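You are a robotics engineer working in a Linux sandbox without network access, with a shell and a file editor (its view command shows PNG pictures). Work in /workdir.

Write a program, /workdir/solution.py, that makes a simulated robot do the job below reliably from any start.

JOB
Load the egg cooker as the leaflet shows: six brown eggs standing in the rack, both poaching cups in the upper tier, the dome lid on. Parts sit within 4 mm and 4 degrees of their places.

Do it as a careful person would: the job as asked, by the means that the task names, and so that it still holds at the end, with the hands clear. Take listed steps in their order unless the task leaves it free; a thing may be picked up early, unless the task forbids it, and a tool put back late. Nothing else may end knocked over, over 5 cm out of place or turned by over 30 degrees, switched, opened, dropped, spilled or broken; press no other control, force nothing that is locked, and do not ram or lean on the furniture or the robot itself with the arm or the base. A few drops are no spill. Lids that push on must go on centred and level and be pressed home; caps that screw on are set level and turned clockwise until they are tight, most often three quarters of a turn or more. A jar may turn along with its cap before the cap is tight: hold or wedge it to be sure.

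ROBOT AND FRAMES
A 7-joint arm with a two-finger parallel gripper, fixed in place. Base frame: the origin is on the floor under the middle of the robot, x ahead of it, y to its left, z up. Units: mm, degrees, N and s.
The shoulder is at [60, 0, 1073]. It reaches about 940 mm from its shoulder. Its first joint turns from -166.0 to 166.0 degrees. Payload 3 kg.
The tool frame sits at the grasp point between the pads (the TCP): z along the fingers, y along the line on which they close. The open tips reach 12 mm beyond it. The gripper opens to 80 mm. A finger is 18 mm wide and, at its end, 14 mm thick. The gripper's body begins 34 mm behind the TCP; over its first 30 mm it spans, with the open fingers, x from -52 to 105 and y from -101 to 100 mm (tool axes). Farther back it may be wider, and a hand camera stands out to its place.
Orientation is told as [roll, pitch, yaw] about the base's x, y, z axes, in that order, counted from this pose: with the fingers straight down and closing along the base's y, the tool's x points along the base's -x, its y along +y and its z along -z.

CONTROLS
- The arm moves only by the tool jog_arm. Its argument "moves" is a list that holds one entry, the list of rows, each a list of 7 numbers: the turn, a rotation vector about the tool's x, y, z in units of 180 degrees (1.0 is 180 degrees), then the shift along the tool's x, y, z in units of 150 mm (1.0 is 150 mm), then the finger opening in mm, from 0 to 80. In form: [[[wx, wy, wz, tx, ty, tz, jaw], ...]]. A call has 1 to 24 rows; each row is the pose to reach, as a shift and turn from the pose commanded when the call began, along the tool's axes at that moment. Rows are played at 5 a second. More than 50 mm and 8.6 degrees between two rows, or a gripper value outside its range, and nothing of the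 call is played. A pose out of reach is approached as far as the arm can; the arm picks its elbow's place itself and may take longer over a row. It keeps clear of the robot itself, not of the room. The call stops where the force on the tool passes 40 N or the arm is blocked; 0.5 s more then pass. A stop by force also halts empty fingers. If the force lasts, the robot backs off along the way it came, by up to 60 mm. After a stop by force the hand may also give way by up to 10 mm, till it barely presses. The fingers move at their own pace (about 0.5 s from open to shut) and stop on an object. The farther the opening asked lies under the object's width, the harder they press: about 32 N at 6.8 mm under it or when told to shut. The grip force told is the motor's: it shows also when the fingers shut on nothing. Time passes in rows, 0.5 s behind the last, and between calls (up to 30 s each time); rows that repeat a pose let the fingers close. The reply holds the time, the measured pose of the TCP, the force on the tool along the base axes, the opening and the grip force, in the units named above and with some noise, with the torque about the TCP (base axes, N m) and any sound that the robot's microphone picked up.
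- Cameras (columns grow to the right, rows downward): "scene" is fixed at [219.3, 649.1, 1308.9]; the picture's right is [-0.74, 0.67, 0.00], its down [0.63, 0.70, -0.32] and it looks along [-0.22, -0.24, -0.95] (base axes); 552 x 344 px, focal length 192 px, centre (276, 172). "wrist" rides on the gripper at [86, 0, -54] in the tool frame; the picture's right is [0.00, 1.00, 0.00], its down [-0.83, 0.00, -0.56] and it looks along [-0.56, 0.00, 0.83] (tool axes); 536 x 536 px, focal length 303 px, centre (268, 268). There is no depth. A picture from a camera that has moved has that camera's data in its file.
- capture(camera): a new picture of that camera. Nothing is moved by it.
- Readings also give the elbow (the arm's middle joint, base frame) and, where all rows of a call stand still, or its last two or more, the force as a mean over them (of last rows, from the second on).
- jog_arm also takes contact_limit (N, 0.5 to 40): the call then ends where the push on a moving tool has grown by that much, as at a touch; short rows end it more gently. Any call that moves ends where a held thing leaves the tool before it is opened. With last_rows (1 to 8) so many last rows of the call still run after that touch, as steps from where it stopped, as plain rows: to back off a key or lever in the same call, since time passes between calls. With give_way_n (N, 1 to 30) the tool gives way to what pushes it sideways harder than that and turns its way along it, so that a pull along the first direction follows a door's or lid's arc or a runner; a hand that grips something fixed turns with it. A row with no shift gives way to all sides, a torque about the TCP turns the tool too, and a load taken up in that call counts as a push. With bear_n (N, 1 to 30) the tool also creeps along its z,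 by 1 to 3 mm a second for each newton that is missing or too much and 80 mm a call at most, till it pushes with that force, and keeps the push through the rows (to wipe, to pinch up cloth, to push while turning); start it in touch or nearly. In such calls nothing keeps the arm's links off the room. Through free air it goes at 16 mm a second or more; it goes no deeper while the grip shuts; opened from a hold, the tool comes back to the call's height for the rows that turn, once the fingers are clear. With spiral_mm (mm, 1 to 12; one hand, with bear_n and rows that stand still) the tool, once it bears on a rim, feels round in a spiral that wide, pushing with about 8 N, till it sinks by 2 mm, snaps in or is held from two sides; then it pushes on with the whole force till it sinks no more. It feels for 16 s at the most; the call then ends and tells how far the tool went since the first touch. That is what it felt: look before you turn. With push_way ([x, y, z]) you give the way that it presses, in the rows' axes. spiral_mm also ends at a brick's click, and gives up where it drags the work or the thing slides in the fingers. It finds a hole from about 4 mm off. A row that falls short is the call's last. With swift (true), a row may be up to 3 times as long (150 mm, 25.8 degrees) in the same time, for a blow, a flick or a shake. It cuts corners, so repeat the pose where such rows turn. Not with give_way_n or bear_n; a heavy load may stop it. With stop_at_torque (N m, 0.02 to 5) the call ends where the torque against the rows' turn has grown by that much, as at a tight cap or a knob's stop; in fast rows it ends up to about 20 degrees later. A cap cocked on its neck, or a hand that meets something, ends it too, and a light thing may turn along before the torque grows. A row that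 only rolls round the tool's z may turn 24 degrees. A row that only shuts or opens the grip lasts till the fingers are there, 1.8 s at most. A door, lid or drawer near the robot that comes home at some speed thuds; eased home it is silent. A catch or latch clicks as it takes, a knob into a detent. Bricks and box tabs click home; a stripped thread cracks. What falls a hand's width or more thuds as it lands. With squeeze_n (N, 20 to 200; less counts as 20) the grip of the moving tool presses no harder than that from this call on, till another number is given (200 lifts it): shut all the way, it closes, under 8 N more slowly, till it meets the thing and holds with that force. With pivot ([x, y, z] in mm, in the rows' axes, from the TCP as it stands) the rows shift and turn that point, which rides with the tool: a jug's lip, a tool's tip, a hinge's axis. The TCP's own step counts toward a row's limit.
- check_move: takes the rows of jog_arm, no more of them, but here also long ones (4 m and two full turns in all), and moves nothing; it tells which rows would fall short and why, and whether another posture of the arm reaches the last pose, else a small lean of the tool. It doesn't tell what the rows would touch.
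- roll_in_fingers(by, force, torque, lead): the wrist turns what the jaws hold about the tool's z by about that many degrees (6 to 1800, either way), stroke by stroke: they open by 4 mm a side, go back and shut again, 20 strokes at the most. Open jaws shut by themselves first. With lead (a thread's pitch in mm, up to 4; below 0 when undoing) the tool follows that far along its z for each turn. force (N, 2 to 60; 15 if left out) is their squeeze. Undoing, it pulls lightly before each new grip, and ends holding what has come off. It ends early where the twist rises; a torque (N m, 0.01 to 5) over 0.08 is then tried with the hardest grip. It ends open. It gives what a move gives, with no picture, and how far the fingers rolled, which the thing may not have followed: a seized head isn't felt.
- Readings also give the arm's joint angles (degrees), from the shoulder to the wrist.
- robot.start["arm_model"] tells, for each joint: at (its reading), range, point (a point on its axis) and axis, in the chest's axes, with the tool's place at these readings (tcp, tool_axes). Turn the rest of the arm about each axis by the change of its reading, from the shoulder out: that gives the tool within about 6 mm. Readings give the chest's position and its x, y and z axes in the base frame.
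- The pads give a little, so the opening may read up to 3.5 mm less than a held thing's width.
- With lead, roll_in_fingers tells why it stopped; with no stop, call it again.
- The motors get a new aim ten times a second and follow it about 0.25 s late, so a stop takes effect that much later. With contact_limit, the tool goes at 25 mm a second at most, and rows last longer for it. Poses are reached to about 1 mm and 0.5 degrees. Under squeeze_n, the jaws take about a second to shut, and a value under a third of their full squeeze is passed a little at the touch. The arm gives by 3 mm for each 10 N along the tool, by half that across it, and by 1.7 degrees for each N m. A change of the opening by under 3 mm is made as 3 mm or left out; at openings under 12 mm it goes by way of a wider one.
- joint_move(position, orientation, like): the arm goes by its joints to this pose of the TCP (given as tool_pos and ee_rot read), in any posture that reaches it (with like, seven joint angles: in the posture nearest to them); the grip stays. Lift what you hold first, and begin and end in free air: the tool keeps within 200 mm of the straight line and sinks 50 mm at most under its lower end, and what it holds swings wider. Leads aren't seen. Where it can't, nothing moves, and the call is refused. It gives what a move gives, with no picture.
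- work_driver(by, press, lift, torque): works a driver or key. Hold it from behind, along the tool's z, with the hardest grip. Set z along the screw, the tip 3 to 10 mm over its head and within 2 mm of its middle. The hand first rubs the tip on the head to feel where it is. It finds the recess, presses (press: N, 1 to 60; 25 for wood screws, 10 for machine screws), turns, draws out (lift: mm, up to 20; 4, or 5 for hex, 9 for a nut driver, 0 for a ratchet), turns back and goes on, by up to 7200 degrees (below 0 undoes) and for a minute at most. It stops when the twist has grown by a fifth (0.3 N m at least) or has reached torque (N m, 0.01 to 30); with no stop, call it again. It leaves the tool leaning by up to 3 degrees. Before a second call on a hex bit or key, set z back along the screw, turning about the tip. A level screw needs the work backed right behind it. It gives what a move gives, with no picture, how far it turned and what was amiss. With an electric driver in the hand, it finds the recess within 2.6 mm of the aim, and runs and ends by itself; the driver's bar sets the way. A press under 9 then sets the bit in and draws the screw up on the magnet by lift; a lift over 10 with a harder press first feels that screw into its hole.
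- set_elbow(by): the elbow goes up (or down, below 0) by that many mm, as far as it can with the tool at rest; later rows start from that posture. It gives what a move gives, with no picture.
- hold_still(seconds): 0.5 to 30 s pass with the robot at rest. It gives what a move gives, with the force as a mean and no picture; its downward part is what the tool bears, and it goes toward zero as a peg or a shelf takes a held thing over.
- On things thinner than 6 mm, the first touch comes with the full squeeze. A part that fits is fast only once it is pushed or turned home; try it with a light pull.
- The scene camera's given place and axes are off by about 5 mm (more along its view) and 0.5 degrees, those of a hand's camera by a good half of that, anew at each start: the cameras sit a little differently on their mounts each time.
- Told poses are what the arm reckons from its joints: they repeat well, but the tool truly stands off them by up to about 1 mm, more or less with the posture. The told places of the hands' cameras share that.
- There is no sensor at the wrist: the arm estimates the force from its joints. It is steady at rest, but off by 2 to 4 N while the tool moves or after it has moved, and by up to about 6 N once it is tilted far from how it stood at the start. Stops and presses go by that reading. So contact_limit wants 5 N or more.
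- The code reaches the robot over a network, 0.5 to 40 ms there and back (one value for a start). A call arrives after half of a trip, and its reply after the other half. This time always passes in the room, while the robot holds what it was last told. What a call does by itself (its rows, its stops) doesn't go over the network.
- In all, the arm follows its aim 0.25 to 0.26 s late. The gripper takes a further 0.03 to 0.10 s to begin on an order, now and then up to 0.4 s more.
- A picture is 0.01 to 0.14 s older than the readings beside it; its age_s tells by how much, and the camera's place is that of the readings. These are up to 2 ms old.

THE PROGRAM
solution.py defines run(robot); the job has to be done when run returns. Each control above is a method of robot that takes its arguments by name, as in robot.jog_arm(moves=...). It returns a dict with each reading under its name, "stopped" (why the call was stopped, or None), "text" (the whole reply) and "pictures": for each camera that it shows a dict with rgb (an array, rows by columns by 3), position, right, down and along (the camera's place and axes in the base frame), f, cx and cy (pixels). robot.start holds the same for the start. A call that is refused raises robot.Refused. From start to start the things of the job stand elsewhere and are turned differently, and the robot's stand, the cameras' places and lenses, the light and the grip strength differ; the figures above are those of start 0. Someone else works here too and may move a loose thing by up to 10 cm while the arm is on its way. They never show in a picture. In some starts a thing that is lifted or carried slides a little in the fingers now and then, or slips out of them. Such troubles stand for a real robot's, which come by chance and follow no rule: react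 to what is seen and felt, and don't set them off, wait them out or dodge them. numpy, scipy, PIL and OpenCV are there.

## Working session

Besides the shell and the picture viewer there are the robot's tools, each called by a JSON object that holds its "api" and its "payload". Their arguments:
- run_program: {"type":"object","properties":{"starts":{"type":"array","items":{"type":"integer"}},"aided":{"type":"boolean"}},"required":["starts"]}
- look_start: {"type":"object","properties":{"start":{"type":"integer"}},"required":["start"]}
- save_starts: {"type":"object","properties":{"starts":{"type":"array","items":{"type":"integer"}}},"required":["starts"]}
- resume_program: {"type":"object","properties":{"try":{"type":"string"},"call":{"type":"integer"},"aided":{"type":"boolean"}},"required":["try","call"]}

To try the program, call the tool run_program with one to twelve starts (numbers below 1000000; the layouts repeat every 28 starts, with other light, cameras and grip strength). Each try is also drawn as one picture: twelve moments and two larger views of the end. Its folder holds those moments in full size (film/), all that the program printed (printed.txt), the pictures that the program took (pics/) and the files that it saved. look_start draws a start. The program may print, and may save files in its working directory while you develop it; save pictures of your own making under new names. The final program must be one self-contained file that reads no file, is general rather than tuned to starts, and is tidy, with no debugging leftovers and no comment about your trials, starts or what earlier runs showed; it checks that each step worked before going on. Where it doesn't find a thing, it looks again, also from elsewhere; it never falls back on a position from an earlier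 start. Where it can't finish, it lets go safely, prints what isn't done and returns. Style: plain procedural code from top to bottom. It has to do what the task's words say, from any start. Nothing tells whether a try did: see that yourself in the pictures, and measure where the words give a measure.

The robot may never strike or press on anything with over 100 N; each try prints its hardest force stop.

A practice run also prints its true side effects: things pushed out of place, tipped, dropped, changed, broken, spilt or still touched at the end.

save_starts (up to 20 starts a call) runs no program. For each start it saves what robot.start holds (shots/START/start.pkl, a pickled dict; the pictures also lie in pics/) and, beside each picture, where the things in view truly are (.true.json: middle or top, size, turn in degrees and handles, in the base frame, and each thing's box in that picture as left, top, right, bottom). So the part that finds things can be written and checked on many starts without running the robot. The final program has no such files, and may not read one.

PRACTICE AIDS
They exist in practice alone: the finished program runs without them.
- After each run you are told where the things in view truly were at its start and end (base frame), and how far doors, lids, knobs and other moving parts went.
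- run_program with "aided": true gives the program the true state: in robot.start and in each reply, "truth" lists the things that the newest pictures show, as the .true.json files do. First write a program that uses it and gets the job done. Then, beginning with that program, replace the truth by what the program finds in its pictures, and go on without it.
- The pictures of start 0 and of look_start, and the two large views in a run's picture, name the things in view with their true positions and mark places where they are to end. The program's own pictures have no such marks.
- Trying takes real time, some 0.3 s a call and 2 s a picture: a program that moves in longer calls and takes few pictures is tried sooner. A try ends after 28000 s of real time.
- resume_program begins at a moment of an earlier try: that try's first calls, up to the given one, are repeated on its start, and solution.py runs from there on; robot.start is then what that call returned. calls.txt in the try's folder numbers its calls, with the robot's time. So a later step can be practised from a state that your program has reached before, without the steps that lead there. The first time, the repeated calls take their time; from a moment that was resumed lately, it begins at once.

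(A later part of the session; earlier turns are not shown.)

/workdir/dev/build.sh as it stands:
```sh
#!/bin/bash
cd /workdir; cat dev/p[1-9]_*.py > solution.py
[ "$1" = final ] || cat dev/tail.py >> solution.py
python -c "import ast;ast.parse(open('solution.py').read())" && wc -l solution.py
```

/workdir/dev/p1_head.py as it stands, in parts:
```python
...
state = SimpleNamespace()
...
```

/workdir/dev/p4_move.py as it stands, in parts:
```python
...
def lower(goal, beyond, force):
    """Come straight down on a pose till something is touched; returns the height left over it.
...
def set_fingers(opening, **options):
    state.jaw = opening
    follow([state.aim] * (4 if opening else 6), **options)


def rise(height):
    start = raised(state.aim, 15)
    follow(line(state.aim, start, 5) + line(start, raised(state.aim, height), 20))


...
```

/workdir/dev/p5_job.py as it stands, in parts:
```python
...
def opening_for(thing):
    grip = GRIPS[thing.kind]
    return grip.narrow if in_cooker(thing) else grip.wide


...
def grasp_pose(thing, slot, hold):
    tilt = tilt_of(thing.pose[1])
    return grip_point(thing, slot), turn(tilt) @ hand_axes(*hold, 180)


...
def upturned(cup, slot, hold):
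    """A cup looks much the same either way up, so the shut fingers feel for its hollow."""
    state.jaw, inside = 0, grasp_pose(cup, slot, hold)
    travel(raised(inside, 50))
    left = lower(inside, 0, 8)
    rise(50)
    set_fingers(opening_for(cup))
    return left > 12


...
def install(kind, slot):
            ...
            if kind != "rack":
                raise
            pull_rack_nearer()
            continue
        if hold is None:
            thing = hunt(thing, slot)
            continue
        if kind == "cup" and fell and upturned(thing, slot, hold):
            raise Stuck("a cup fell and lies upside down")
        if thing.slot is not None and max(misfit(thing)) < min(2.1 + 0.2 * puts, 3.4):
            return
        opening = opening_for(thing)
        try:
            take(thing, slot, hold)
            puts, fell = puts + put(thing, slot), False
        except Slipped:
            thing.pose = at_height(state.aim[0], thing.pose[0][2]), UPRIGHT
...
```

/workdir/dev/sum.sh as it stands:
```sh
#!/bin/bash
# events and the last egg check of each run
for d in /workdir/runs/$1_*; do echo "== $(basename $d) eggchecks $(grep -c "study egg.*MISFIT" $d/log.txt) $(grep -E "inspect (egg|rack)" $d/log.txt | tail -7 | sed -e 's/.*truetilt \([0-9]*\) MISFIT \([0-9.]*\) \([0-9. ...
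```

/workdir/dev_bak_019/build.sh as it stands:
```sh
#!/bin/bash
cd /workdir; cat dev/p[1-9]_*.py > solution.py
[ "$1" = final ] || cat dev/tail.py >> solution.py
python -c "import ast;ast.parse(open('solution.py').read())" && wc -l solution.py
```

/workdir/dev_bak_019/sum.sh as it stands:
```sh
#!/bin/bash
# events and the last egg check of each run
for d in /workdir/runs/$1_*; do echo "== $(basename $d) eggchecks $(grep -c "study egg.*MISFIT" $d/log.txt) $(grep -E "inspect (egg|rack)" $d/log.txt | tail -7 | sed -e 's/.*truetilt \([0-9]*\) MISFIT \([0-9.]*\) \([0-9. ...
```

```bash
cd /workdir; dev/sum.sh 034; tail -22 runs/034_start59/log.txt | cut -c1-260; tail -16 runs/034_start66/log.txt | cut -c1-260; tail -14 runs/034_start59/calls.txt | cut -c1-200
```

```text
== 034_start56 eggchecks 0  The egg cooker is loaded.
 186.8 #26 GAP cup 56.9 -> 69.1 from [661. 320. 810.] to [555.2, 437.6, 952.1] taken [662. 320. 770.]
 186.8 #26 SOUND ['heard: thud']
 186.8 #26 DROP cup row 12 [555.2, 437.6, 952.1]
 189.7 #26 SLIPPED in put [555.2, 437.6, 952.1] 0.0
 199.0 #27 MOVED? poaching cup [611.0, 381.0, 762.0] -37.0 0 79
 207.3 #29 HUNT cup True [611.7 381.4 745.7] yaw 0.0 tilt(-1.8 1.2) ERR (0.2 0.7 -1.8) yaw - truetilt 0 share 0.91 [([588.0, 252.0, 762.0], 0), ([611.0, 381.0, 762.0], 0)]
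 233.2 #31 FEEL upturned False
 244.2 #31 GAP cup 57.6 -> 69.5 from [611. 381. 810.] to [372.6, 644.8, 946.8] taken [611. 381. 770.]
 244.2 #31 DROP cup row 19 [372.6, 644.8, 946.8]
 248.3 #31 SLIPPED in put [372.6, 644.8, 946.8] 0.0
 265.5 #34 HUNT cup True [377.4 636.7 850.9] yaw 0.0 tilt(-8.4 15.7) ERR (0.3 0.7 -2.3) yaw - truetilt 26 share 0.67 [([588.0, 252.0, 762.0], 0), ([375.0, 640.0, 867.0], 26)]
 287.8 #36 FEEL upturned False
 296.5 #36 GAP cup 57.2 -> 69.5 from [373. 647. 922.] to [373.4, 645.1, 946.7] taken [373. 647. 881.]
 296.5 #36 SOUND ['heard: thud']
 296.5 #36 DROP cup row 14 [373.4, 645.1, 946.7]
 299.6 #36 SLIPPED in put [373.4, 645.1, 946.7] 0.0
 316.6 #39 HUNT cup True [372.6 643.0 846.8] yaw 0.0 tilt(-0.8 3.2) ERR (0.4 -0.2 1.3) yaw - truetilt 0 share 0.90 [([588.0, 252.0, 762.0], 0), ([372.0, 644.0, 860.0], 0)]
 340.6 #41 FEEL upturned False
== 034_start59 eggchecks 0  Stopped: the hand can't get to where it should be. Not done: cup, lid.
 106.9 #15 PULL RACK
 223.2 #28 GAP cup 57.6 -> 69.6 from [680. 315. 809.] to [569.2, 417.7, 951.5] taken [680. 314. 769.]
 223.2 #28 SOUND ['heard: thud']
 223.2 #28 DROP cup row 12 [569.2, 417.7, 951.5]
 225.9 #28 SLIPPED in put [569.2, 417.7, 951.5] 0.0
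 235.1 #29 MOVED? poaching cup [627.0, 365.0, 762.0] -30.0 0 73
 243.5 #31 HUNT cup True [627.9 364.7 748.9] yaw 0.0 tilt(-0.8 0.9) ERR (0.7 -0.1 1.4) yaw - truetilt 0 share 0.95 [([618.0, 237.0, 762.0], 0), ([627.0, 365.0, 762.0], 0)]
 267.1 #33 FEEL upturned False
 276.0 #33 GAP cup 57.6 -> 68.6 from [628. 365. 809.] to [375.9, 596.5, 951.4] taken [628. 365. 769.]
 276.0 #33 SOUND ['heard: thud']
 276.0 #33 DROP cup row 17 [375.9, 596.5, 951.4]
 279.9 #33 SLIPPED in put [375.9, 596.5, 951.4] 0.0
 288.4 #34 MOVED? poaching cup [508.0, 568.0, 754.0] 177.0 180 235
 296.8 #36 HUNT cup True [508.6 569.3 727.1] yaw -0.0 tilt(0.8 -5.8) ERR (0.8 -0.1 -12.4) yaw - truetilt 180 share 0.93 [([618.0, 237.0, 762.0], 0), ([508.0, 568.0, 754.0], 180)]
 313.2 #38 STOP stopped in row 3: the force on the tool passed its limit at 58 N (the readings are from after the stop); the c [514.0, 572.3, 833.8] 59.8 [-0.7, -0.4, 3.6]
 316.4 #38 STOP stopped in row 3: the force on the tool passed its limit at 40 N (the readings are from after the stop); the c [511.2, 570.7, 834.6] 0.0 [-0.2, -1.6, 4.3]
 319.0 #38 STOP stopped in row 3: the force on the tool passed its limit at 40 N (the readings are from after the stop); the c [511.8, 568.8, 835.5] 0.0 [-1.1, -0.9, 5.1]
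== 034_start64 eggchecks 0  The egg cooker is loaded.
 185.9 #26 GAP cup 57.3 -> 69.4 from [642. 318. 809.] to [589.4, 370.2, 950.1] taken [642. 318. 769.]
 185.9 #26 SOUND ['heard: thud']
 185.9 #26 DROP cup row 10 [589.4, 370.2, 950.1]
 188.4 #26 SLIPPED in put [589.4, 370.2, 950.1] 0.0
 206.1 #29 HUNT cup True [645.8 315.5 748.8] yaw -0.0 tilt(-0.1 0.9) ERR (0.8 -1.3 1.3) yaw - truetilt 0 share 0.93 [([572.0, 247.0, 762.0], 0), ([645.0, 317.0, 762.0], 0)]
 229.9 #31 FEEL upturned False
 239.1 #31 GAP cup 57.3 -> 69.4 from [646. 316. 809.] to [378.9, 579.6, 949.7] taken [646. 316. 769.]
 239.1 #31 SOUND ['heard: thud']
 239.1 #31 DROP cup row 18 [378.9, 579.6, 949.7]
 243.0 #31 SLIPPED in put [378.9, 579.6, 949.7] 0.0
 251.9 #32 MOVED? poaching cup [467.0, 497.0, 762.0] -18.0 0 250
 260.2 #34 HUNT cup True [468.4 493.7 746.6] yaw 0.0 tilt(-1.2 5.3) ERR (1.1 -2.0 -1.0) yaw - truetilt 0 share 0.76 [([572.0, 247.0, 762.0], 0), ([467.0, 497.0, 762.0], 0)]
 282.6 #36 FEEL upturned False
 291.5 #36 GAP cup 57.7 -> 68.6 from [467. 496. 809.] to [326.3, 632.6, 944.7] taken [467. 496. 770.]
 291.5 #36 DROP cup row 16 [326.3, 632.6, 944.7]
 295.2 #36 SLIPPED in put [326.3, 632.6, 944.7] 0.0
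 312.2 #39 HUNT cup True [317.2 637.7 850.1] yaw -0.0 tilt(18.1 -12.7) ERR (0.8 -0.5 -4.5) yaw - truetilt 35 share 0.68 [([572.0, 247.0, 762.0], 0), ([321.0, 635.0, 868.0], 35)]
 337.4 #41 FEEL upturned False
== 034_start66 eggchecks 0  Stopped: the hand can't get to where it should be. Not done: cup, lid.
 192.8 #26 GAP cup 57.6 -> 68.6 from [682. 296. 809.] to [484.1, 517.4, 951.5] taken [682. 296. 770.]
 192.8 #26 SOUND ['heard: thud']
 192.8 #26 DROP cup row 17 [484.1, 517.4, 951.5]
 196.6 #26 SLIPPED in put [484.1, 517.4, 951.5] 0.0
 205.4 #27 MOVED? poaching cup [536.0, 460.0, 762.0] -6.0 0 219
 213.8 #29 HUNT cup True [536.3 459.3 748.5] yaw -0.0 tilt(-0.5 1.3) ERR (0.1 -0.4 1.0) yaw - truetilt 0 share 0.82 [([611.0, 225.0, 762.0], 0), ([536.0, 460.0, 762.0], 0)]
 240.5 #31 FEEL upturned False
 250.1 #31 STOP stopped in row 4: the held thing left the tool; the commanded pose is now the measured one [535.6, 459.4, 936.5] 32.6 [1.9, 0.4, -1.0]
 250.1 #31 GAP cup 57.6 -> 32.6 from [536. 459. 809.] to [535.6, 459.4, 936.5] taken [536. 459. 769.]
 250.1 #31 DROP cup row 23 [535.6, 459.4, 936.5]
 251.8 #31 SLIPPED in put [535.6, 459.4, 936.5] 0.0
 263.1 #32 MOVED? poaching cup [476.0, 507.0, 754.0] 90.0 180 77
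 271.5 #34 HUNT cup True [473.9 509.7 725.9] yaw 0.0 tilt(5.0 -4.0) ERR (-0.8 1.7 -13.7) yaw - truetilt 180 share 0.67 [([611.0, 225.0, 762.0], 0), ([476.0, 507.0, 754.0], 180)]
 287.7 #36 STOP stopped in row 3: the force on the tool passed its limit at 40 N (the readings are from after the stop); the c [474.8, 509.0, 831.5] 65.9 [1.2, -0.1, 3.8]
 290.6 #36 STOP stopped in row 3: the force on the tool passed its limit at 42 N (the readings are from after the stop); the c [477.5, 511.8, 832.0] 20.8 [0.8, 2.1, 4.0]
 293.1 #36 STOP stopped in row 3: the force on the tool passed its limit at 44 N (the readings are from after the stop); the c [478.2, 512.8, 832.2] 0.0 [1.5, 1.0, 4.2]
== 034_start70 eggchecks 0  The egg cooker is loaded.
 178.9 #23 GAP cup 56.6 -> 68.6 from [655. 316. 808.] to [598.4, 369.1, 950.4] taken [655. 316. 768.]
 178.9 #23 SOUND ['heard: thud']
 178.9 #23 DROP cup row 10 [598.4, 369.1, 950.4]
 181.6 #23 SLIPPED in put [598.4, 369.1, 950.4] 0.0
 199.2 #26 HUNT cup True [657.6 315.8 748.8] yaw 0.0 tilt(-1.2 0.7) ERR (0.3 0.9 1.3) yaw - truetilt 0 share 0.96 [([581.0, 248.0, 762.0], 0), ([657.0, 315.0, 762.0], 0)]
 223.6 #28 FEEL upturned False
 234.7 #28 GAP cup 56.6 -> 68.6 from [657. 315. 809.] to [516.1, 448.7, 950.4] taken [656. 315. 768.]
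 234.7 #28 SOUND ['heard: thud']
 234.7 #28 DROP cup row 13 [516.1, 448.7, 950.4]
 237.6 #28 SLIPPED in put [516.1, 448.7, 950.4] 0.0
 246.4 #29 MOVED? poaching cup [589.0, 377.0, 762.0] -38.0 0 91
 254.7 #31 HUNT cup True [588.7 378.4 748.7] yaw 0.0 tilt(0.3 -0.4) ERR (-0.2 1.3 1.2) yaw - truetilt 0 share 0.95 [([581.0, 248.0, 762.0], 0), ([589.0, 377.0, 762.0], 0)]
 281.5 #33 FEEL upturned False
 288.9 #33 DROP cup row 5 [588.5, 377.9, 808.7]
 291.2 #33 SLIPPED in take [588.5, 377.9, 808.7] 0.0
 301.0 #34 MOVED? poaching cup [582.0, 374.0, 762.0] -38.0 0 8
 309.3 #36 HUNT cup True [582.4 374.7 749.1] yaw -0.0 tilt(0.3 0.3) ERR (0.4 0.8 1.6) yaw - truetilt 0 share 0.91 [([581.0, 248.0, 762.0], 0), ([582.0, 374.0, 762.0], 0)]
 338.2 #38 FEEL upturned False
== 034_start73 eggchecks 0  The egg cooker is loaded.
 192.1 #26 DROP cup row 3 [656.8, 309.5, 810.5]
 194.0 #26 SLIPPED in take [656.8, 309.5, 810.5] 0.0
 211.8 #29 HUNT cup True [655.0 312.6 750.2] yaw -0.0 tilt(0.9 0.3) ERR (-0.8 0.6 2.7) yaw - truetilt 0 share 0.95 [([587.0, 238.0, 762.0], 0), ([656.0, 312.0, 762.0], 0)]
 239.6 #31 FEEL upturned False
 252.2 #31 GAP cup 56.8 -> 68.9 from [656. 313. 811.] to [445.1, 577.9, 952.8] taken [656. 313. 771.]
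 252.2 #31 SOUND ['heard: thud']
 252.2 #31 DROP cup row 17 [445.1, 577.9, 952.8]
 256.1 #31 SLIPPED in put [445.1, 577.9, 952.8] 0.0
 265.2 #32 MOVED? poaching cup [510.0, 498.0, 762.0] -22.0 0 236
 273.6 #34 HUNT cup True [509.7 497.4 749.2] yaw -0.0 tilt(-1.2 1.3) ERR (-0.6 -0.3 1.7) yaw - truetilt 0 share 0.68 [([587.0, 238.0, 762.0], 0), ([510.0, 498.0, 762.0], 0)]
 301.3 #36 FEEL upturned False
 310.5 #36 GAP cup 57.7 -> 68.6 from [510. 498. 810.] to [375.1, 666.2, 947.1] taken [510. 498. 770.]
 310.5 #36 DROP cup row 18 [375.1, 666.2, 947.1]
 314.4 #36 SLIPPED in put [375.1, 666.2, 947.1] 0.0
 330.3 #39 HUNT cup True [374.2 667.2 844.4] yaw 0.0 tilt(4.0 -3.9) ERR (-0.8 1.2 -1.1) yaw - truetilt 0 share 0.65 [([587.0, 238.0, 762.0], 0), ([376.0, 665.0, 860.0], 0)]
 353.7 #41 FEEL upturned False
 219.3 #28   lower -0.1 [-0.3 -0.2 -0.1] [-0.3, 0.3, 1.6] spin 43 wrist [603. 275. 976.] j5 -5 elbow [ 328.  122. 1213.]
 223.2 #28 GAP cup 57.6 -> 69.6 from [680. 315. 809.] to [569.2, 417.7, 951.5] taken [680. 314. 769.]
 223.2 #28 SOUND ['heard: thud']
 223.2 #28 DROP cup row 12 [569.2, 417.7, 951.5]
 225.9 #28 SLIPPED in put [569.2, 417.7, 951.5] 0.0
 235.1 #29 MOVED? poaching cup [627.0, 365.0, 762.0] -30.0 0 73
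 243.5 #31 HUNT cup True [627.9 364.7 748.9] yaw 0.0 tilt(-0.8 0.9) ERR (0.7 -0.1 1.4) yaw - truetilt 0 share 0.95 [([618.0, 237.0, 762.0], 0), ([627.0, 365.0, 762.0], 0)]
 257.3 #33 study cup 0 (260, 0) [627.5 364.8 748.3] yaw -0.0 tilt(0.1 0.1) ERR (0.6 -0.2 0.8) yaw - truetilt 0 share 1.00 
 263.7 #33   lower 0.0 [ 0.2 -0.1  0. ] [-1.2, 0.1, 1.3] spin 47 wrist [554. 318. 976.] j5 -20 elbow [ 328.  111. 1223.]
 267.1 #33 FEEL upturned False
 271.9 #33   lower -0.2 [ 0.2  0.2 -0.2] [-0.1, 0.0, 1.6] spin 47 wrist [554. 318. 976.] j5 -20 elbow [ 328.  111. 1223.]
 276.0 #33 GAP cup 57.6 -> 68.6 from [628. 365. 809.] to [375.9, 596.5, 951.4] taken [628. 365. 769.]
 276.0 #33 SOUND ['heard: thud']
 276.0 #33 DROP cup row 17 [375.9, 596.5, 951.4]
 279.9 #33 SLIPPED in put [375.9, 596.5, 951.4] 0.0
 288.4 #34 MOVED? poaching cup [508.0, 568.0, 754.0] 177.0 180 235
 296.8 #36 HUNT cup True [508.6 569.3 727.1] yaw -0.0 tilt(0.8 -5.8) ERR (0.8 -0.1 -12.4) yaw - truetilt 180 share 0.93 [([618.0, 237.0, 762.0], 0), ([508.0, 568.0, 754.0], 180)]
 313.2 #38 study cup 0 (330, 12) [510.1 567.6 724.0] yaw 0.1 tilt(-1.3 -0.7) ERR (1.7 -0.6 -15.5) yaw - truetilt 180 share 0.62 
 313.2 #38 STOP stopped in row 3: the force on the tool passed its limit at 58 N (the readings are from after the stop); the c [514.0, 572.3, 833.8] 59.8 [-0.7, -0.4, 3.6]
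 316.4 #38 STOP stopped in row 3: the force on the tool passed its limit at 40 N (the readings are from after the stop); the c [511.2, 570.7, 834.6] 0.0 [-0.2, -1.6, 4.3]
 319.0 #38 STOP stopped in row 3: the force on the tool passed its limit at 40 N (the readings are from after the stop); the c [511.8, 568.8, 835.5] 0.0 [-1.1, -0.9, 5.1]
 323.6 #38 end cpu 42
 213.8 #29 HUNT cup True [536.3 459.3 748.5] yaw -0.0 tilt(-0.5 1.3) ERR (0.1 -0.4 1.0) yaw - truetilt 0 share 0.82 [([611.0, 225.0, 762.0], 0), ([536.0, 460.0, 762.0], 0)]
 230.9 #31 study cup 0 (215, 0) [536.1 459.3 748.4] yaw -0.0 tilt(0.2 0.6) ERR (0.2 -0.6 0.9) yaw - truetilt 0 share 0.98 
 236.9 #31   lower 0.7 [-0.1  0.   0.7] [0.7, 1.5, 0.8] spin -9 wrist [474. 400. 977.] j5 -1 elbow [ 264.  194. 1238.]
 240.5 #31 FEEL upturned False
 245.4 #31   lower 0.1 [-0.4 -0.2  0.1] [0.5, 2.3, 1.6] spin -9 wrist [474. 400. 977.] j5 -1 elbow [ 265.  193. 1238.]
 250.1 #31 STOP stopped in row 4: the held thing left the tool; the commanded pose is now the measured one [535.6, 459.4, 936.5] 32.6 [1.9, 0.4, -1.0]
 250.1 #31 GAP cup 57.6 -> 32.6 from [536. 459. 809.] to [535.6, 459.4, 936.5] taken [536. 459. 769.]
 250.1 #31 DROP cup row 23 [535.6, 459.4, 936.5]
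 251.8 #31 SLIPPED in put [535.6, 459.4, 936.5] 0.0
 263.1 #32 MOVED? poaching cup [476.0, 507.0, 754.0] 90.0 180 77
 271.5 #34 HUNT cup True [473.9 509.7 725.9] yaw 0.0 tilt(5.0 -4.0) ERR (-0.8 1.7 -13.7) yaw - truetilt 180 share 0.67 [([611.0, 225.0, 762.0], 0), ([476.0, 507.0, 754.0], 180)]
 287.7 #36 study cup 0 (310, 12) [475.9 507.9 723.3] yaw 0.1 tilt(0.0 -1.4) ERR (-0.0 0.6 -16.2) yaw - truetilt 180 share 0.69 
 287.7 #36 STOP stopped in row 3: the force on the tool passed its limit at 40 N (the readings are from after the stop); the c [474.8, 509.0, 831.5] 65.9 [1.2, -0.1, 3.8]
 290.6 #36 STOP stopped in row 3: the force on the tool passed its limit at 42 N (the readings are from after the stop); the c [477.5, 511.8, 832.0] 20.8 [0.8, 2.1, 4.0]
 293.1 #36 STOP stopped in row 3: the force on the tool passed its limit at 44 N (the readings are from after the stop); the c [478.2, 512.8, 832.2] 0.0 [1.5, 1.0, 4.2]
 297.7 #36 end cpu 42
143 296.8 s jog_arm
144 296.8 s capture
145 306.6 s jog_arm
146 306.6 s capture
147 312.0 s jog_arm
148 313.2 s jog_arm
149 313.2 s capture
150 314.9 s jog_arm
151 316.4 s jog_arm
152 317.4 s jog_arm
153 319.0 s jog_arm
154 320.0 s jog_arm
155 321.5 s jog_arm
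156 323.6 s jog_arm
```

View /workdir/runs/034_start59/film.png

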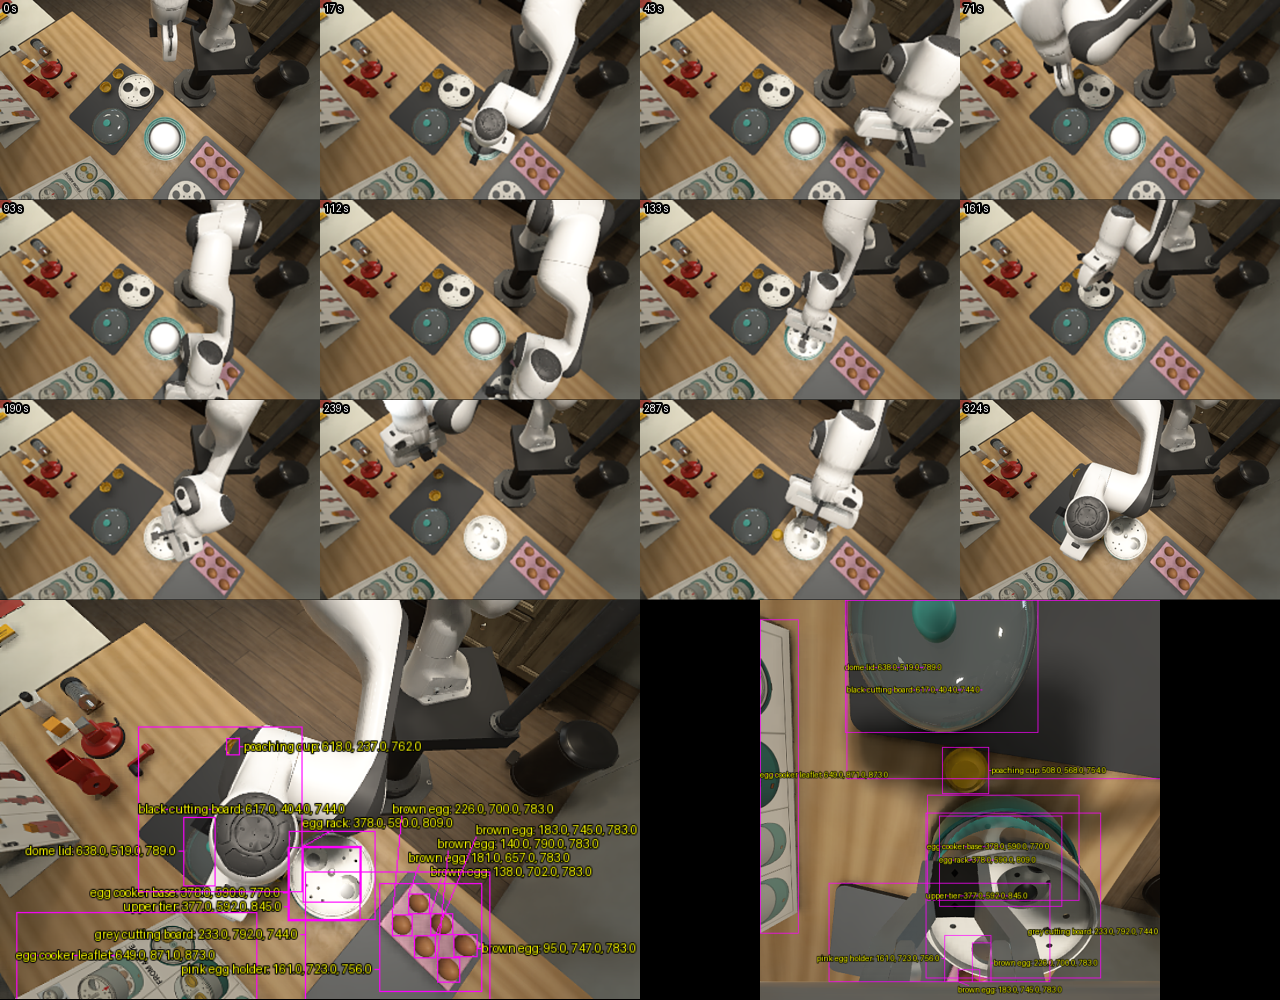

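```bash
cd /workdir; python - <<'E'
p='dev/p5_job.py'; s=open(p).read()
old=s[s.index('    state.jaw, inside = 0, grasp_pose'):s.index('    return left > 12')]
new='''    set_fingers(0)
    left = lower(grasp_pose(cup, slot, hold), 0, 8)
    rise(50)
    set_fingers(opening_for(cup))
'''
s=s.replace(old,new)
open(p,'w').write(s)
E
for n in 0{15..29}; do c=$(ls -d runs/${n}_* 2>/dev/null | wc -l); d=$(cat runs/${n}_*/log.txt 2>/dev/null | grep -c "DROP "); echo "$n runs $c forced $d"; if [ $d = 0 ]; then grep -H "left the tool\|HUNT" runs/${n}_*/log.txt | sed -e 's/stopped in row//; s/the commanded pose is now the measured one//' | cut -c6-230; fi; done
```

```text
015 runs 4 forced 0
016 runs 2 forced 0
017 runs 8 forced 0
018 runs 12 forced 0
018_start22/log.txt: 642.2 #94 STOP  12: the held thing left the tool;  [476.7, 462.4, 969.8] 33.4 [-0.4, 1.4, -0.9]
019 runs 6 forced 27
020 runs 8 forced 22
021 runs 6 forced 35
022 runs 1 forced 0
023 runs 1 forced 0
024 runs 6 forced 16
025 runs 4 forced 0
026 runs 4 forced 0
026_start46/log.txt:1110.2 #165 STOP  9: the held thing left the tool;  [588.4, 421.9, 959.0] 39.4 [-0.4, 0.8, 1.7]
026_start46/log.txt:1129.8 #168 HUNT cup True [619.3 378.9 746.6] yaw 0.0 tilt(-2.0 0.1) ERR (-0.2 0.9 -0.9) yaw - truetilt 0 share 0.85 [([580.0, 250.0, 762.0], 0), ([619.0, 378.0, 762.0], 0)]
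026_start46/log.txt:1223.6 #179 HUNT cup True [519.9 310.9 748.3] yaw -0.0 tilt(1.7 3.5) ERR (-0.7 -1.2 0.8) yaw - truetilt 0 share 0.86 [([521.0, 313.0, 762.0], 0), ([418.0, 694.0, 860.0], 0)]
026_start46/log.txt:1246.0 #181 STOP  10: the held thing left the tool;  [500.6, 477.6, 960.2] 27.5 [-1.2, -0.3, 0.8]
026_start46/log.txt:1266.5 #184 HUNT cup True [508.2 422.8 748.7] yaw 0.0 tilt(-2.0 7.5) ERR (0.6 -1.3 1.1) yaw - truetilt 0 share 0.89 [([507.0, 426.0, 762.0], 0), ([418.0, 694.0, 860.0], 0)]
027 runs 12 forced 0
027_start62/log.txt: 596.8 #86 STOP  6: the held thing left the tool;  [644.7, 311.7, 817.8] 44.5 [-0.5, -1.3, -0.2]
027_start62/log.txt: 616.1 #89 HUNT cup True [644.1 310.6 748.5] yaw -0.0 tilt(0.9 1.2) ERR (-0.7 -0.1 1.0) yaw - truetilt 0 share 0.91 [([570.0, 246.0, 762.0], 0), ([645.0, 311.0, 762.0], 0)]
028 runs 12 forced 0
028_start77/log.txt: 722.2 #100 STOP  3: the held thing left the tool;  [597.1, 227.4, 918.7] 27.4 [-0.2, -1.1, -2.9]
028_start77/log.txt: 741.9 #103 HUNT cup True [594.6 229.0 748.7] yaw 0.0 tilt(0.9 1.0) ERR (-0.2 -0.8 1.2) yaw - truetilt 0 share 0.91 [([595.0, 230.0, 762.0], 0), ([357.0, 632.0, 860.0], 0)]
028_start77/log.txt: 766.9 #105 STOP  11: the held thing left the tool;  [508.5, 393.5, 960.0] 32.9 [1.4, 0.0, -0.2]
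028_start77/log.txt: 787.8 #108 HUNT cup True [535.5 343.6 747.9] yaw 0.0 tilt(-3.3 9.4) ERR (1.7 -2.0 0.2) yaw - truetilt 0 share 0.67 [([533.0, 348.0, 762.0], 0), ([357.0, 632.0, 860.0], 0)]
028_start77/log.txt: 807.0 #110 STOP  6: the held thing left the tool;  [533.6, 347.3, 818.6] 47.4 [1.1, -0.3, -2.5]
028_start77/log.txt: 826.9 #113 HUNT cup True [535.6 344.2 747.2] yaw -0.0 tilt(-2.0 7.1) ERR (1.1 -2.0 -0.4) yaw - truetilt 0 share 0.78 [([534.0, 348.0, 762.0], 0), ([357.0, 632.0, 860.0], 0)]
029 runs 6 forced 0
029_start22/log.txt: 612.7 #87 STOP  6: the held thing left the tool;  [682.7, 305.7, 808.8] 37.0 [-1.1, -0.2, -1.1]
029_start22/log.txt: 632.5 #90 HUNT cup True [682.0 304.8 748.8] yaw 0.0 tilt(2.0 0.3) ERR (-0.5 -1.1 1.3) yaw - truetilt 0 share 0.75 [([612.0, 236.0, 762.0], 0), ([683.0, 306.0, 762.0], 0)]
029_start22/log.txt: 786.1 #110 STOP  6: the held thing left the tool;  [662.6, 513.7, 864.0] 0.0 [-1.6, 0.0, -0.9]
029_start22/log.txt: 801.2 #113 HUNT lid True [662.4 510.9 749.4] yaw 0.0 tilt(-0.1 -0.3) ERR (-0.7 -2.4 1.4) yaw - truetilt 0 share 0.68 [([663.0, 513.0, 789.0], 0)]
029_start62/log.txt:  95.7 #15 STOP  5: the held thing left the tool;  [290.1, 796.2, 874.6] 0.0 [0.2, 0.1, 2.1]
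029_start62/log.txt: 110.4 #18 HUNT rack True [280.3 843.8 748.0] yaw 19.4 tilt(-0.0 -0.0) ERR (-0.7 -0.2 0.5) yaw 0.4 truetilt 0 share 0.98 [([281.0, 844.0, 773.0], 0)]
029_start62/log.txt: 163.1 #25 HUNT rack True [261.2 867.4 747.8] yaw 20.1 tilt(0.0 -0.0) ERR (-0.8 0.4 0.3) yaw 0.1 truetilt 0 share 0.99 [([262.0, 867.0, 773.0], 0)]
029_start62/log.txt: 206.8 #30 HUNT rack True [261.3 867.2 747.9] yaw 20.1 tilt(-0.0 0.0) ERR (-0.7 0.2 0.4) yaw 0.1 truetilt 0 share 0.99 [([262.0, 867.0, 773.0], 0)]
029_start62/log.txt: 248.7 #35 HUNT rack True [261.3 867.2 747.8] yaw 20.1 tilt(-0.0 0.0) ERR (0.2 0.2 0.3) yaw 0.1 truetilt 0 share 0.99 [([261.0, 867.0, 773.0], 0)]
029_start62/log.txt: 306.0 #40 HUNT rack True [261.1 867.2 747.8] yaw 20.1 tilt(-0.0 -0.0) ERR (0.1 0.2 0.3) yaw 0.1 truetilt 0 share 0.99 [([261.0, 867.0, 773.0], 0)]
029_start62/log.txt: 352.1 #45 HUNT rack True [261.2 867.2 747.5] yaw 20.1 tilt(0.0 -0.0) ERR (0.2 0.2 0.0) yaw 0.1 truetilt 0 share 0.99 [([261.0, 867.0, 773.0], 0)]
029_start62/log.txt: 401.0 #50 HUNT rack True [261.2 867.2 747.8] yaw 20.1 tilt(0.0 -0.0) ERR (0.2 0.2 0.3) yaw 0.1 truetilt 0 share 0.99 [([261.0, 867.0, 773.0], 0)]
029_start62/log.txt: 451.9 #55 HUNT rack True [261.1 867.1 748.1] yaw 20.0 tilt(-0.0 0.0) ERR (0.1 0.1 0.6) yaw 0.0 truetilt 0 share 0.99 [([261.0, 867.0, 773.0], 0)]
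029_start62/log.txt: 497.7 #60 HUNT rack True [261.1 867.5 747.8] yaw 20.1 tilt(0.0 -0.1) ERR (0.1 0.4 0.3) yaw 0.1 truetilt 0 share 0.99 [([261.0, 867.0, 773.0], 0)]
029_start62/log.txt: 542.4 #65 HUNT rack True [261.2 867.3 748.0] yaw 20.0 tilt(-0.0 0.1) ERR (0.2 0.3 0.5) yaw 0.0 truetilt 0 share 0.99 [([261.0, 867.0, 773.0], 0)]
029_start62/log.txt: 587.4 #70 HUNT rack True [261.2 867.2 747.9] yaw 20.1 tilt(-0.0 0.0) ERR (0.2 0.2 0.4) yaw 0.1 truetilt 0 share 0.99 [([261.0, 867.0, 773.0], 0)]
029_start62/log.txt: 630.0 #75 HUNT rack True [261.2 867.5 747.9] yaw 20.0 tilt(0.0 0.0) ERR (0.2 0.5 0.4) yaw 0.0 truetilt 0 share 0.99 [([261.0, 867.0, 773.0], 0)]grep: runs/022_*/log.txt: No such file or directory
grep: runs/023_*/log.txt: No such file or directory
```

```bash
cd /workdir; sed -i 's/raise Stuck("a cup fell and lies upside down")/raise Stuck("a cup that fell lies upside down or can'"'"'t be got at")/' dev/p5_job.py; grep -n "upside down" dev/p5_job.py; dev/build.sh; echo 'DROPS=dict(cup=3); ROWS=(3,26); NO_EGGS=True' >> solution.py; cat dev/exp_drop.py >> solution.py
```

```text
415:            raise Stuck("a cup that fell lies upside down or can't be got at")
1233 solution.py
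```

{"api": "run_program", "payload": {"starts": [59,66,67,68], "aided": true}}

```text
start 59: the program ran to its end; ended at 524 s after 259 calls; force stops 0; side effects: none; picture: runs/035_start59/film.png
truly, at the start (base frame, mm): egg cooker base middle [378.0, 590.0, 770.0], turned -44.0 degrees; egg rack middle [297.0, 855.0, 773.0], turned -34.0 degrees; brown egg middle [95.0, 747.0, 783.0], turned -47.0 degrees; brown egg middle [138.0, 702.0, 783.0], turned -47.0 degrees; brown egg middle [181.0, 657.0, 783.0], turned -47.0 degrees; brown egg middle [140.0, 790.0, 783.0], turned -47.0 degrees; brown egg middle [183.0, 745.0, 783.0], turned -47.0 degrees; brown egg middle [226.0, 700.0, 783.0], turned -47.0 degrees; upper tier middle [508.0, 357.0, 801.0], turned -19.0 degrees; poaching cup middle [618.0, 237.0, 762.0], turned -39.0 degrees; poaching cup middle [680.0, 315.0, 762.0], turned -39.0 degrees; dome lid middle [638.0, 519.0, 789.0], turned -39.0 degrees; black cutting board middle [617.0, 404.0, 744.0], turned -39.0 degrees
truly, at the end (base frame, mm): egg cooker base middle [378.0, 590.0, 770.0], turned -44.0 degrees; egg rack middle [378.0, 591.0, 809.0], turned -44.0 degrees; brown egg middle [95.0, 747.0, 783.0], turned -47.0 degrees; brown egg middle [138.0, 702.0, 783.0], turned -47.0 degrees; brown egg middle [181.0, 657.0, 783.0], turned -47.0 degrees; brown egg middle [140.0, 790.0, 783.0], turned -47.0 degrees; brown egg middle [183.0, 745.0, 783.0], turned -47.0 degrees; brown egg middle [226.0, 700.0, 783.0], turned -47.0 degrees; upper tier middle [379.0, 591.0, 845.0], turned -44.0 degrees; poaching cup middle [410.0, 560.0, 860.0], turned 28.0 degrees; poaching cup middle [346.0, 622.0, 860.0], turned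 -32.0 degrees; dome lid middle [378.0, 590.0, 903.0], turned -17.0 degrees; pink egg holder middle [161.0, 723.0, 756.0], turned -46.0 degrees; grey cutting board middle [233.0, 792.0, 744.0], turned -46.0 degrees; black cutting board middle [617.0, 404.0, 744.0], turned -39.0 degrees
The egg cooker is loaded.

start 66: the program ran to its end; ended at 591 s after 293 calls; force stops 0; side effects: none; picture: runs/035_start66/film.png
truly, at the start (base frame, mm): egg cooker base middle [414.0, 620.0, 770.0], turned -28.0 degrees; egg rack middle [268.0, 851.0, 773.0], turned -34.0 degrees; brown egg middle [66.0, 743.0, 783.0], turned -47.0 degrees; brown egg middle [109.0, 698.0, 783.0], turned -47.0 degrees; brown egg middle [152.0, 654.0, 783.0], turned -47.0 degrees; brown egg middle [110.0, 786.0, 783.0], turned -47.0 degrees; brown egg middle [154.0, 741.0, 783.0], turned -47.0 degrees; brown egg middle [197.0, 697.0, 783.0], turned -47.0 degrees; upper tier middle [515.0, 356.0, 801.0], turned -25.0 degrees; poaching cup middle [611.0, 225.0, 762.0], turned -45.0 degrees; poaching cup middle [681.0, 296.0, 762.0], turned -45.0 degrees; dome lid middle [661.0, 503.0, 789.0], turned -45.0 degrees; black cutting board middle [628.0, 391.0, 744.0], turned -45.0 degrees
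truly, at the end (base frame, mm): egg cooker base middle [414.0, 620.0, 770.0], turned -28.0 degrees; egg rack middle [414.0, 621.0, 809.0], turned -88.0 degrees; brown egg middle [66.0, 743.0, 783.0], turned -47.0 degrees; brown egg middle [109.0, 698.0, 783.0], turned -47.0 degrees; brown egg middle [152.0, 654.0, 783.0], turned -47.0 degrees; brown egg middle [110.0, 786.0, 783.0], turned -47.0 degrees; brown egg middle [154.0, 741.0, 783.0], turned -47.0 degrees; brown egg middle [197.0, 697.0, 783.0], turned -47.0 degrees; upper tier middle [415.0, 621.0, 845.0], turned -28.0 degrees; poaching cup middle [455.0, 600.0, 860.0], turned 41.0 degrees; poaching cup middle [377.0, 642.0, 860.0], turned 57.0 degrees; dome lid middle [415.0, 621.0, 903.0], turned -25.0 degrees; egg cooker leaflet middle [663.0, 860.0, 873.0], turned -36.0 degrees; grey cutting board middle [203.0, 789.0, 744.0], turned -46.0 degrees; pink egg holder middle [131.0, 719.0, 756.0], turned -46.0 degrees
The egg cooker is loaded.

start 67: the program ran to its end; ended at 725 s after 320 calls; force stops 0; side effects: none; picture: runs/035_start67/film.png
truly, at the start (base frame, mm): egg cooker base middle [393.0, 603.0, 770.0], turned -42.0 degrees; egg rack middle [281.0, 835.0, 773.0], turned -37.0 degrees; brown egg middle [74.0, 736.0, 783.0], turned -49.0 degrees; brown egg middle [115.0, 689.0, 783.0], turned -49.0 degrees; brown egg middle [156.0, 643.0, 783.0], turned -49.0 degrees; brown egg middle [121.0, 777.0, 783.0], turned -49.0 degrees; brown egg middle [162.0, 730.0, 783.0], turned -49.0 degrees; brown egg middle [203.0, 684.0, 783.0], turned -49.0 degrees; upper tier middle [502.0, 366.0, 801.0], turned -24.0 degrees; poaching cup middle [599.0, 237.0, 762.0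], turned -44.0 degrees; poaching cup middle [669.0, 309.0, 762.0], turned -44.0 degrees; dome lid middle [647.0, 516.0, 789.0], turned -44.0 degrees; pink egg holder middle [139.0, 710.0, 756.0], turned -49.0 degrees
truly, at the end (base frame, mm): egg cooker base middle [393.0, 603.0, 770.0], turned -42.0 degrees; egg rack middle [394.0, 603.0, 809.0], turned -42.0 degrees; brown egg middle [74.0, 736.0, 783.0], turned -49.0 degrees; brown egg middle [115.0, 689.0, 783.0], turned -49.0 degrees; brown egg middle [156.0, 643.0, 783.0], turned -49.0 degrees; brown egg middle [121.0, 777.0, 783.0], turned -49.0 degrees; brown egg middle [162.0, 730.0, 783.0], turned -49.0 degrees; brown egg middle [203.0, 684.0, 783.0], turned -49.0 degrees; upper tier middle [394.0, 604.0, 845.0], turned -42.0 degrees; poaching cup middle [423.0, 578.0, 881.0], turned 37.0 degrees; dome lid middle [647.0, 516.0, 789.0], turned -44.0 degrees; black cutting board middle [615.0, 404.0, 744.0], turned -44.0 degrees; egg cooker leaflet middle [598.0, 878.0, 873.0], turned -43.0 degrees; grey cutting board middle [214.0, 775.0, 744.0], turned -49.0 degrees; pink egg holder middle [139.0, 710.0, 756.0], turned -49.0 degrees
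Stopped: a cup that fell lies upside down or can't be got at. Not done: cup, lid.

start 68: the program ran to its end; ended at 539 s after 254 calls; force stops 0; side effects: none; picture: runs/035_start68/film.png
truly, at the start (base frame, mm): egg cooker base middle [403.0, 590.0, 770.0], turned -26.0 degrees; egg rack middle [269.0, 858.0, 773.0], turned -32.0 degrees; brown egg middle [70.0, 744.0, 783.0], turned -45.0 degrees; brown egg middle [115.0, 701.0, 783.0], turned -45.0 degrees; brown egg middle [159.0, 658.0, 783.0], turned -45.0 degrees; brown egg middle [114.0, 789.0, 783.0], turned -45.0 degrees; brown egg middle [158.0, 745.0, 783.0], turned -45.0 degrees; brown egg middle [202.0, 702.0, 783.0], turned -45.0 degrees; upper tier middle [522.0, 359.0, 801.0], turned -28.0 degrees; poaching cup middle [611.0, 224.0, 762.0], turned -48.0 degrees; poaching cup middle [685.0, 291.0, 762.0], turned -48.0 degrees; dome lid middle [675.0, 499.0, 789.0], turned -48.0 degrees
truly, at the end (base frame, mm): egg cooker base middle [403.0, 590.0, 770.0], turned -26.0 degrees; egg rack middle [403.0, 590.0, 809.0], turned -85.0 degrees; brown egg middle [70.0, 744.0, 783.0], turned -45.0 degrees; brown egg middle [115.0, 701.0, 783.0], turned -45.0 degrees; brown egg middle [159.0, 658.0, 783.0], turned -45.0 degrees; brown egg middle [114.0, 789.0, 783.0], turned -45.0 degrees; brown egg middle [158.0, 745.0, 783.0], turned -45.0 degrees; brown egg middle [202.0, 702.0, 783.0], turned -45.0 degrees; upper tier middle [404.0, 590.0, 845.0], turned -25.0 degrees; poaching cup middle [443.0, 572.0, 860.0], turned 34.0 degrees; poaching cup middle [364.0, 610.0, 860.0], turned 48.0 degrees; dome lid middle [404.0, 591.0, 903.0], turned -28.0 degrees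; grey cutting board middle [206.0, 794.0, 744.0], turned -44.0 degrees; egg cooker leaflet middle [668.0, 839.0, 873.0], turned -49.0 degrees; pink egg holder middle [136.0, 723.0, 756.0], turned -44.0 degrees; black cutting board middle [636.0, 389.0, 744.0], turned -48.0 degrees
The egg cooker is loaded.
```

```bash
cd /workdir; dev/sum.sh 035 | grep -v "SOUND\|GAP\|SLIPPED\|MOVED"
```

```text
== 035_start59 eggchecks 0  The egg cooker is loaded.
 112.0 #15 PULL RACK
 229.5 #28 DROP cup row 11 [597.0, 392.3, 950.2]
 249.7 #31 HUNT cup True [661.5 329.2 749.8] yaw 0.0 tilt(-0.5 0.5) ERR (0.3 -0.7 2.3) yaw - truetilt 0 share 0.93 [([618.0, 237.0, 762.0], 0), ([661.0, 330.0, 762.0], 0)]
 276.6 #33 FEEL upturned False
 285.5 #33 DROP cup row 16 [433.3, 542.1, 949.7]
 306.4 #36 HUNT cup True [502.4 482.8 748.6] yaw 0.0 tilt(-8.9 5.2) ERR (3.1 -0.9 0.9) yaw - truetilt 0 share 0.70 [([618.0, 237.0, 762.0], 0), ([497.0, 485.0, 762.0], 0)]
 333.6 #38 FEEL upturned False
 349.9 #38 DROP cup row 19 [347.4, 621.6, 945.3]
 371.3 #41 HUNT cup True [347.4 621.6 844.9] yaw -0.0 tilt(0.7 1.6) ERR (1.5 -0.0 -0.6) yaw - truetilt 0 share 0.79 [([618.0, 237.0, 762.0], 0), ([346.0, 622.0, 860.0], 0)]
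 395.3 #43 FEEL upturned False
== 035_start66 eggchecks 0  The egg cooker is loaded.
 178.7 #25 DROP cup row 23 [376.6, 641.3, 950.7]
 199.4 #28 HUNT cup True [421.3 582.8 861.6] yaw 0.0 tilt(-2.5 4.3) ERR (0.7 -1.1 0.1) yaw - truetilt 0 share 0.85 [([611.0, 225.0, 762.0], 0), ([420.0, 585.0, 876.0], 0)]
 228.4 #30 FEEL upturned False
 239.2 #30 DROP cup row 7 [410.5, 597.9, 960.0]
 258.4 #33 HUNT cup True [419.9 585.6 860.0] yaw -0.0 tilt(0.2 -0.8) ERR (-0.1 0.4 -1.5) yaw - truetilt 0 share 0.80 [([611.0, 225.0, 762.0], 0), ([420.0, 585.0, 876.0], 0)]
 285.9 #35 FEEL upturned False
 296.6 #35 DROP cup row 16 [376.4, 641.8, 946.3]
 315.8 #38 HUNT cup True [374.2 647.3 841.3] yaw -0.0 tilt(3.7 -10.8) ERR (0.1 1.6 -4.4) yaw - truetilt 0 share 0.69 [([611.0, 225.0, 762.0], 0), ([375.0, 643.0, 860.0], 0)]
 341.1 #40 FEEL upturned False
 363.1 #43 HUNT cup True [375.3 642.5 844.8] yaw -0.0 tilt(0.6 1.9) ERR (0.5 -0.1 -0.7) yaw - truetilt 0 share 0.85 [([611.0, 225.0, 762.0], 0), ([375.0, 643.0, 860.0], 0)]
 385.8 #45 FEEL upturned False
 406.3 #48 HUNT cup True [375.3 642.0 845.1] yaw -0.0 tilt(0.0 2.9) ERR (0.3 -0.2 -0.4) yaw - truetilt 0 share 0.76 [([611.0, 225.0, 762.0], 0), ([375.0, 643.0, 860.0], 0)]
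 431.0 #50 FEEL upturned False
== 035_start67 eggchecks 0  Stopped: a cup that fell lies upside down or can't be got at. Not done: cup, lid.
 187.4 #26 DROP cup row 13 [541.1, 443.6, 951.1]
 208.1 #29 HUNT cup True [589.6 389.7 743.7] yaw -0.0 tilt(0.4 3.9) ERR (0.7 -0.3 -3.8) yaw - truetilt 0 share 0.86 [([599.0, 237.0, 762.0], 0), ([589.0, 391.0, 762.0], 0)]
 242.3 #31 FEEL upturned False
 251.8 #31 DROP cup row 9 [565.6, 413.4, 951.1]
 271.8 #34 HUNT cup True [589.0 389.3 745.2] yaw 0.0 tilt(0.9 6.4) ERR (0.2 -1.1 -2.4) yaw - truetilt 0 share 0.84 [([599.0, 237.0, 762.0], 0), ([589.0, 392.0, 762.0], 0)]
 304.0 #36 FEEL upturned False
 313.4 #36 DROP cup row 18 [412.8, 577.7, 951.2]
 334.9 #39 HUNT cup True [417.2 590.3 854.7] yaw -0.0 tilt(7.5 -21.2) ERR (-3.9 7.0 -12.9) yaw - truetilt 140 share 0.48 [([599.0, 237.0, 762.0], 0), ([423.0, 578.0, 881.0], 140)]
 365.9 #45 study cup 0 None [417.2 590.3 854.7] yaw -0.0 tilt(7.5 -21.2) ERR (-3.9 7.0 -12.9) yaw - truetilt 140 share 0.42 
 380.8 #48 HUNT cup True [417.1 589.4 854.8] yaw -0.0 tilt(7.7 -20.0) ERR (-4.0 6.4 -12.8) yaw - truetilt 140 share 0.67 [([599.0, 237.0, 762.0], 0), ([423.0, 578.0, 881.0], 140)]
 411.2 #54 study cup 0 None [417.1 589.4 854.8] yaw -0.0 tilt(7.7 -20.0) ERR (-4.0 6.4 -12.8) yaw - truetilt 140 share 0.43 
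 426.1 #57 HUNT cup True [417.6 588.7 855.1] yaw -0.0 tilt(7.2 -18.4) ERR (-3.6 6.2 -12.3) yaw - truetilt 140 share 0.52 [([599.0, 237.0, 762.0], 0), ([423.0, 578.0, 881.0], 140)]
 456.2 #63 study cup 0 None [419.1 588.2 854.3] yaw -0.0 tilt(7.4 -18.8) ERR (-2.0 5.5 -13.1) yaw - truetilt 140 share 0.47 
 471.1 #66 HUNT cup True [416.9 589.5 854.8] yaw -0.0 tilt(8.1 -20.4) ERR (-4.1 6.4 -12.7) yaw - truetilt 140 share 0.67 [([599.0, 237.0, 762.0], 0), ([423.0, 578.0, 881.0], 140)]
 503.3 #72 study cup 0 None [416.9 589.5 854.8] yaw -0.0 tilt(8.1 -20.4) ERR (-4.1 6.4 -12.7) yaw - truetilt 140 share 0.38 
 518.2 #75 HUNT cup True [417.2 589.5 854.5] yaw -0.0 tilt(7.5 -20.0) ERR (-3.9 6.6 -13.0) yaw - truetilt 140 share 0.58 [([599.0, 237.0, 762.0], 0), ([423.0, 578.0, 881.0], 140)]
 549.0 #81 study cup 0 None [417.2 589.5 854.5] yaw -0.0 tilt(7.5 -20.0) ERR (-3.9 6.6 -13.0) yaw - truetilt 140 share 0.39 
 563.9 #84 HUNT cup True [416.4 589.1 854.7] yaw -0.0 tilt(9.3 -19.0) ERR (-4.2 6.3 -12.8) yaw - truetilt 140 share 0.55 [([599.0, 237.0, 762.0], 0), ([423.0, 578.0, 881.0], 140)]
 595.0 #90 study cup 0 None [416.4 589.1 854.7] yaw -0.0 tilt(9.3 -19.0) ERR (-4.2 6.3 -12.8) yaw - truetilt 140 share 0.38 
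 609.7 #93 HUNT cup True [417.7 588.6 855.1] yaw -0.0 tilt(7.1 -18.0) ERR (-3.5 6.2 -12.2) yaw - truetilt 140 share 0.57 [([599.0, 237.0, 762.0], 0), ([423.0, 578.0, 881.0], 140)]
 640.6 #99 study cup 0 None [419.2 588.0 854.0] yaw 0.1 tilt(6.9 -18.7) ERR (-2.1 5.4 -13.3) yaw - truetilt 140 share 0.46 
 655.4 #102 HUNT cup True [416.9 589.7 854.8] yaw -0.0 tilt(8.1 -20.8) ERR (-4.1 6.6 -12.8) yaw - truetilt 140 share 0.62 [([599.0, 237.0, 762.0], 0), ([423.0, 578.0, 881.0], 140)]
 685.5 #108 study cup 0 None [416.9 589.7 854.8] yaw -0.0 tilt(8.1 -20.8) ERR (-4.1 6.6 -12.8) yaw - truetilt 140 share 0.44 
 700.5 #111 HUNT cup True [419.2 584.4 856.4] yaw 0.0 tilt(5.6 -8.9) ERR (-2.4 4.2 -10.4) yaw - truetilt 140 share 0.38 [([599.0, 237.0, 762.0], 0), ([423.0, 578.0, 881.0], 140)]
 722.6 #113 FEEL upturned True
== 035_start68 eggchecks 0  The egg cooker is loaded.
 192.9 #25 DROP cup row 14 [548.1, 428.0, 950.3]
 213.5 #28 HUNT cup True [602.9 371.7 748.6] yaw -0.0 tilt(0.1 1.4) ERR (0.9 -1.0 1.1) yaw - truetilt 0 share 0.93 [([611.0, 224.0, 762.0], 0), ([602.0, 373.0, 762.0], 0)]
 243.0 #30 FEEL upturned False
 250.4 #30 DROP cup row 5 [602.7, 371.2, 809.4]
 271.0 #33 HUNT cup True [604.3 371.4 748.9] yaw 0.0 tilt(0.2 0.9) ERR (1.3 -0.3 1.4) yaw - truetilt 0 share 0.87 [([611.0, 224.0, 762.0], 0), ([603.0, 372.0, 762.0], 0)]
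 298.3 #35 FEEL upturned False
 307.8 #35 DROP cup row 5 [604.2, 371.5, 809.8]
 328.4 #38 HUNT cup True [604.7 371.0 748.9] yaw 0.0 tilt(0.3 0.8) ERR (0.8 -0.8 1.4) yaw - truetilt 0 share 0.95 [([611.0, 224.0, 762.0], 0), ([604.0, 372.0, 762.0], 0)]
 355.9 #40 FEEL upturned False
```

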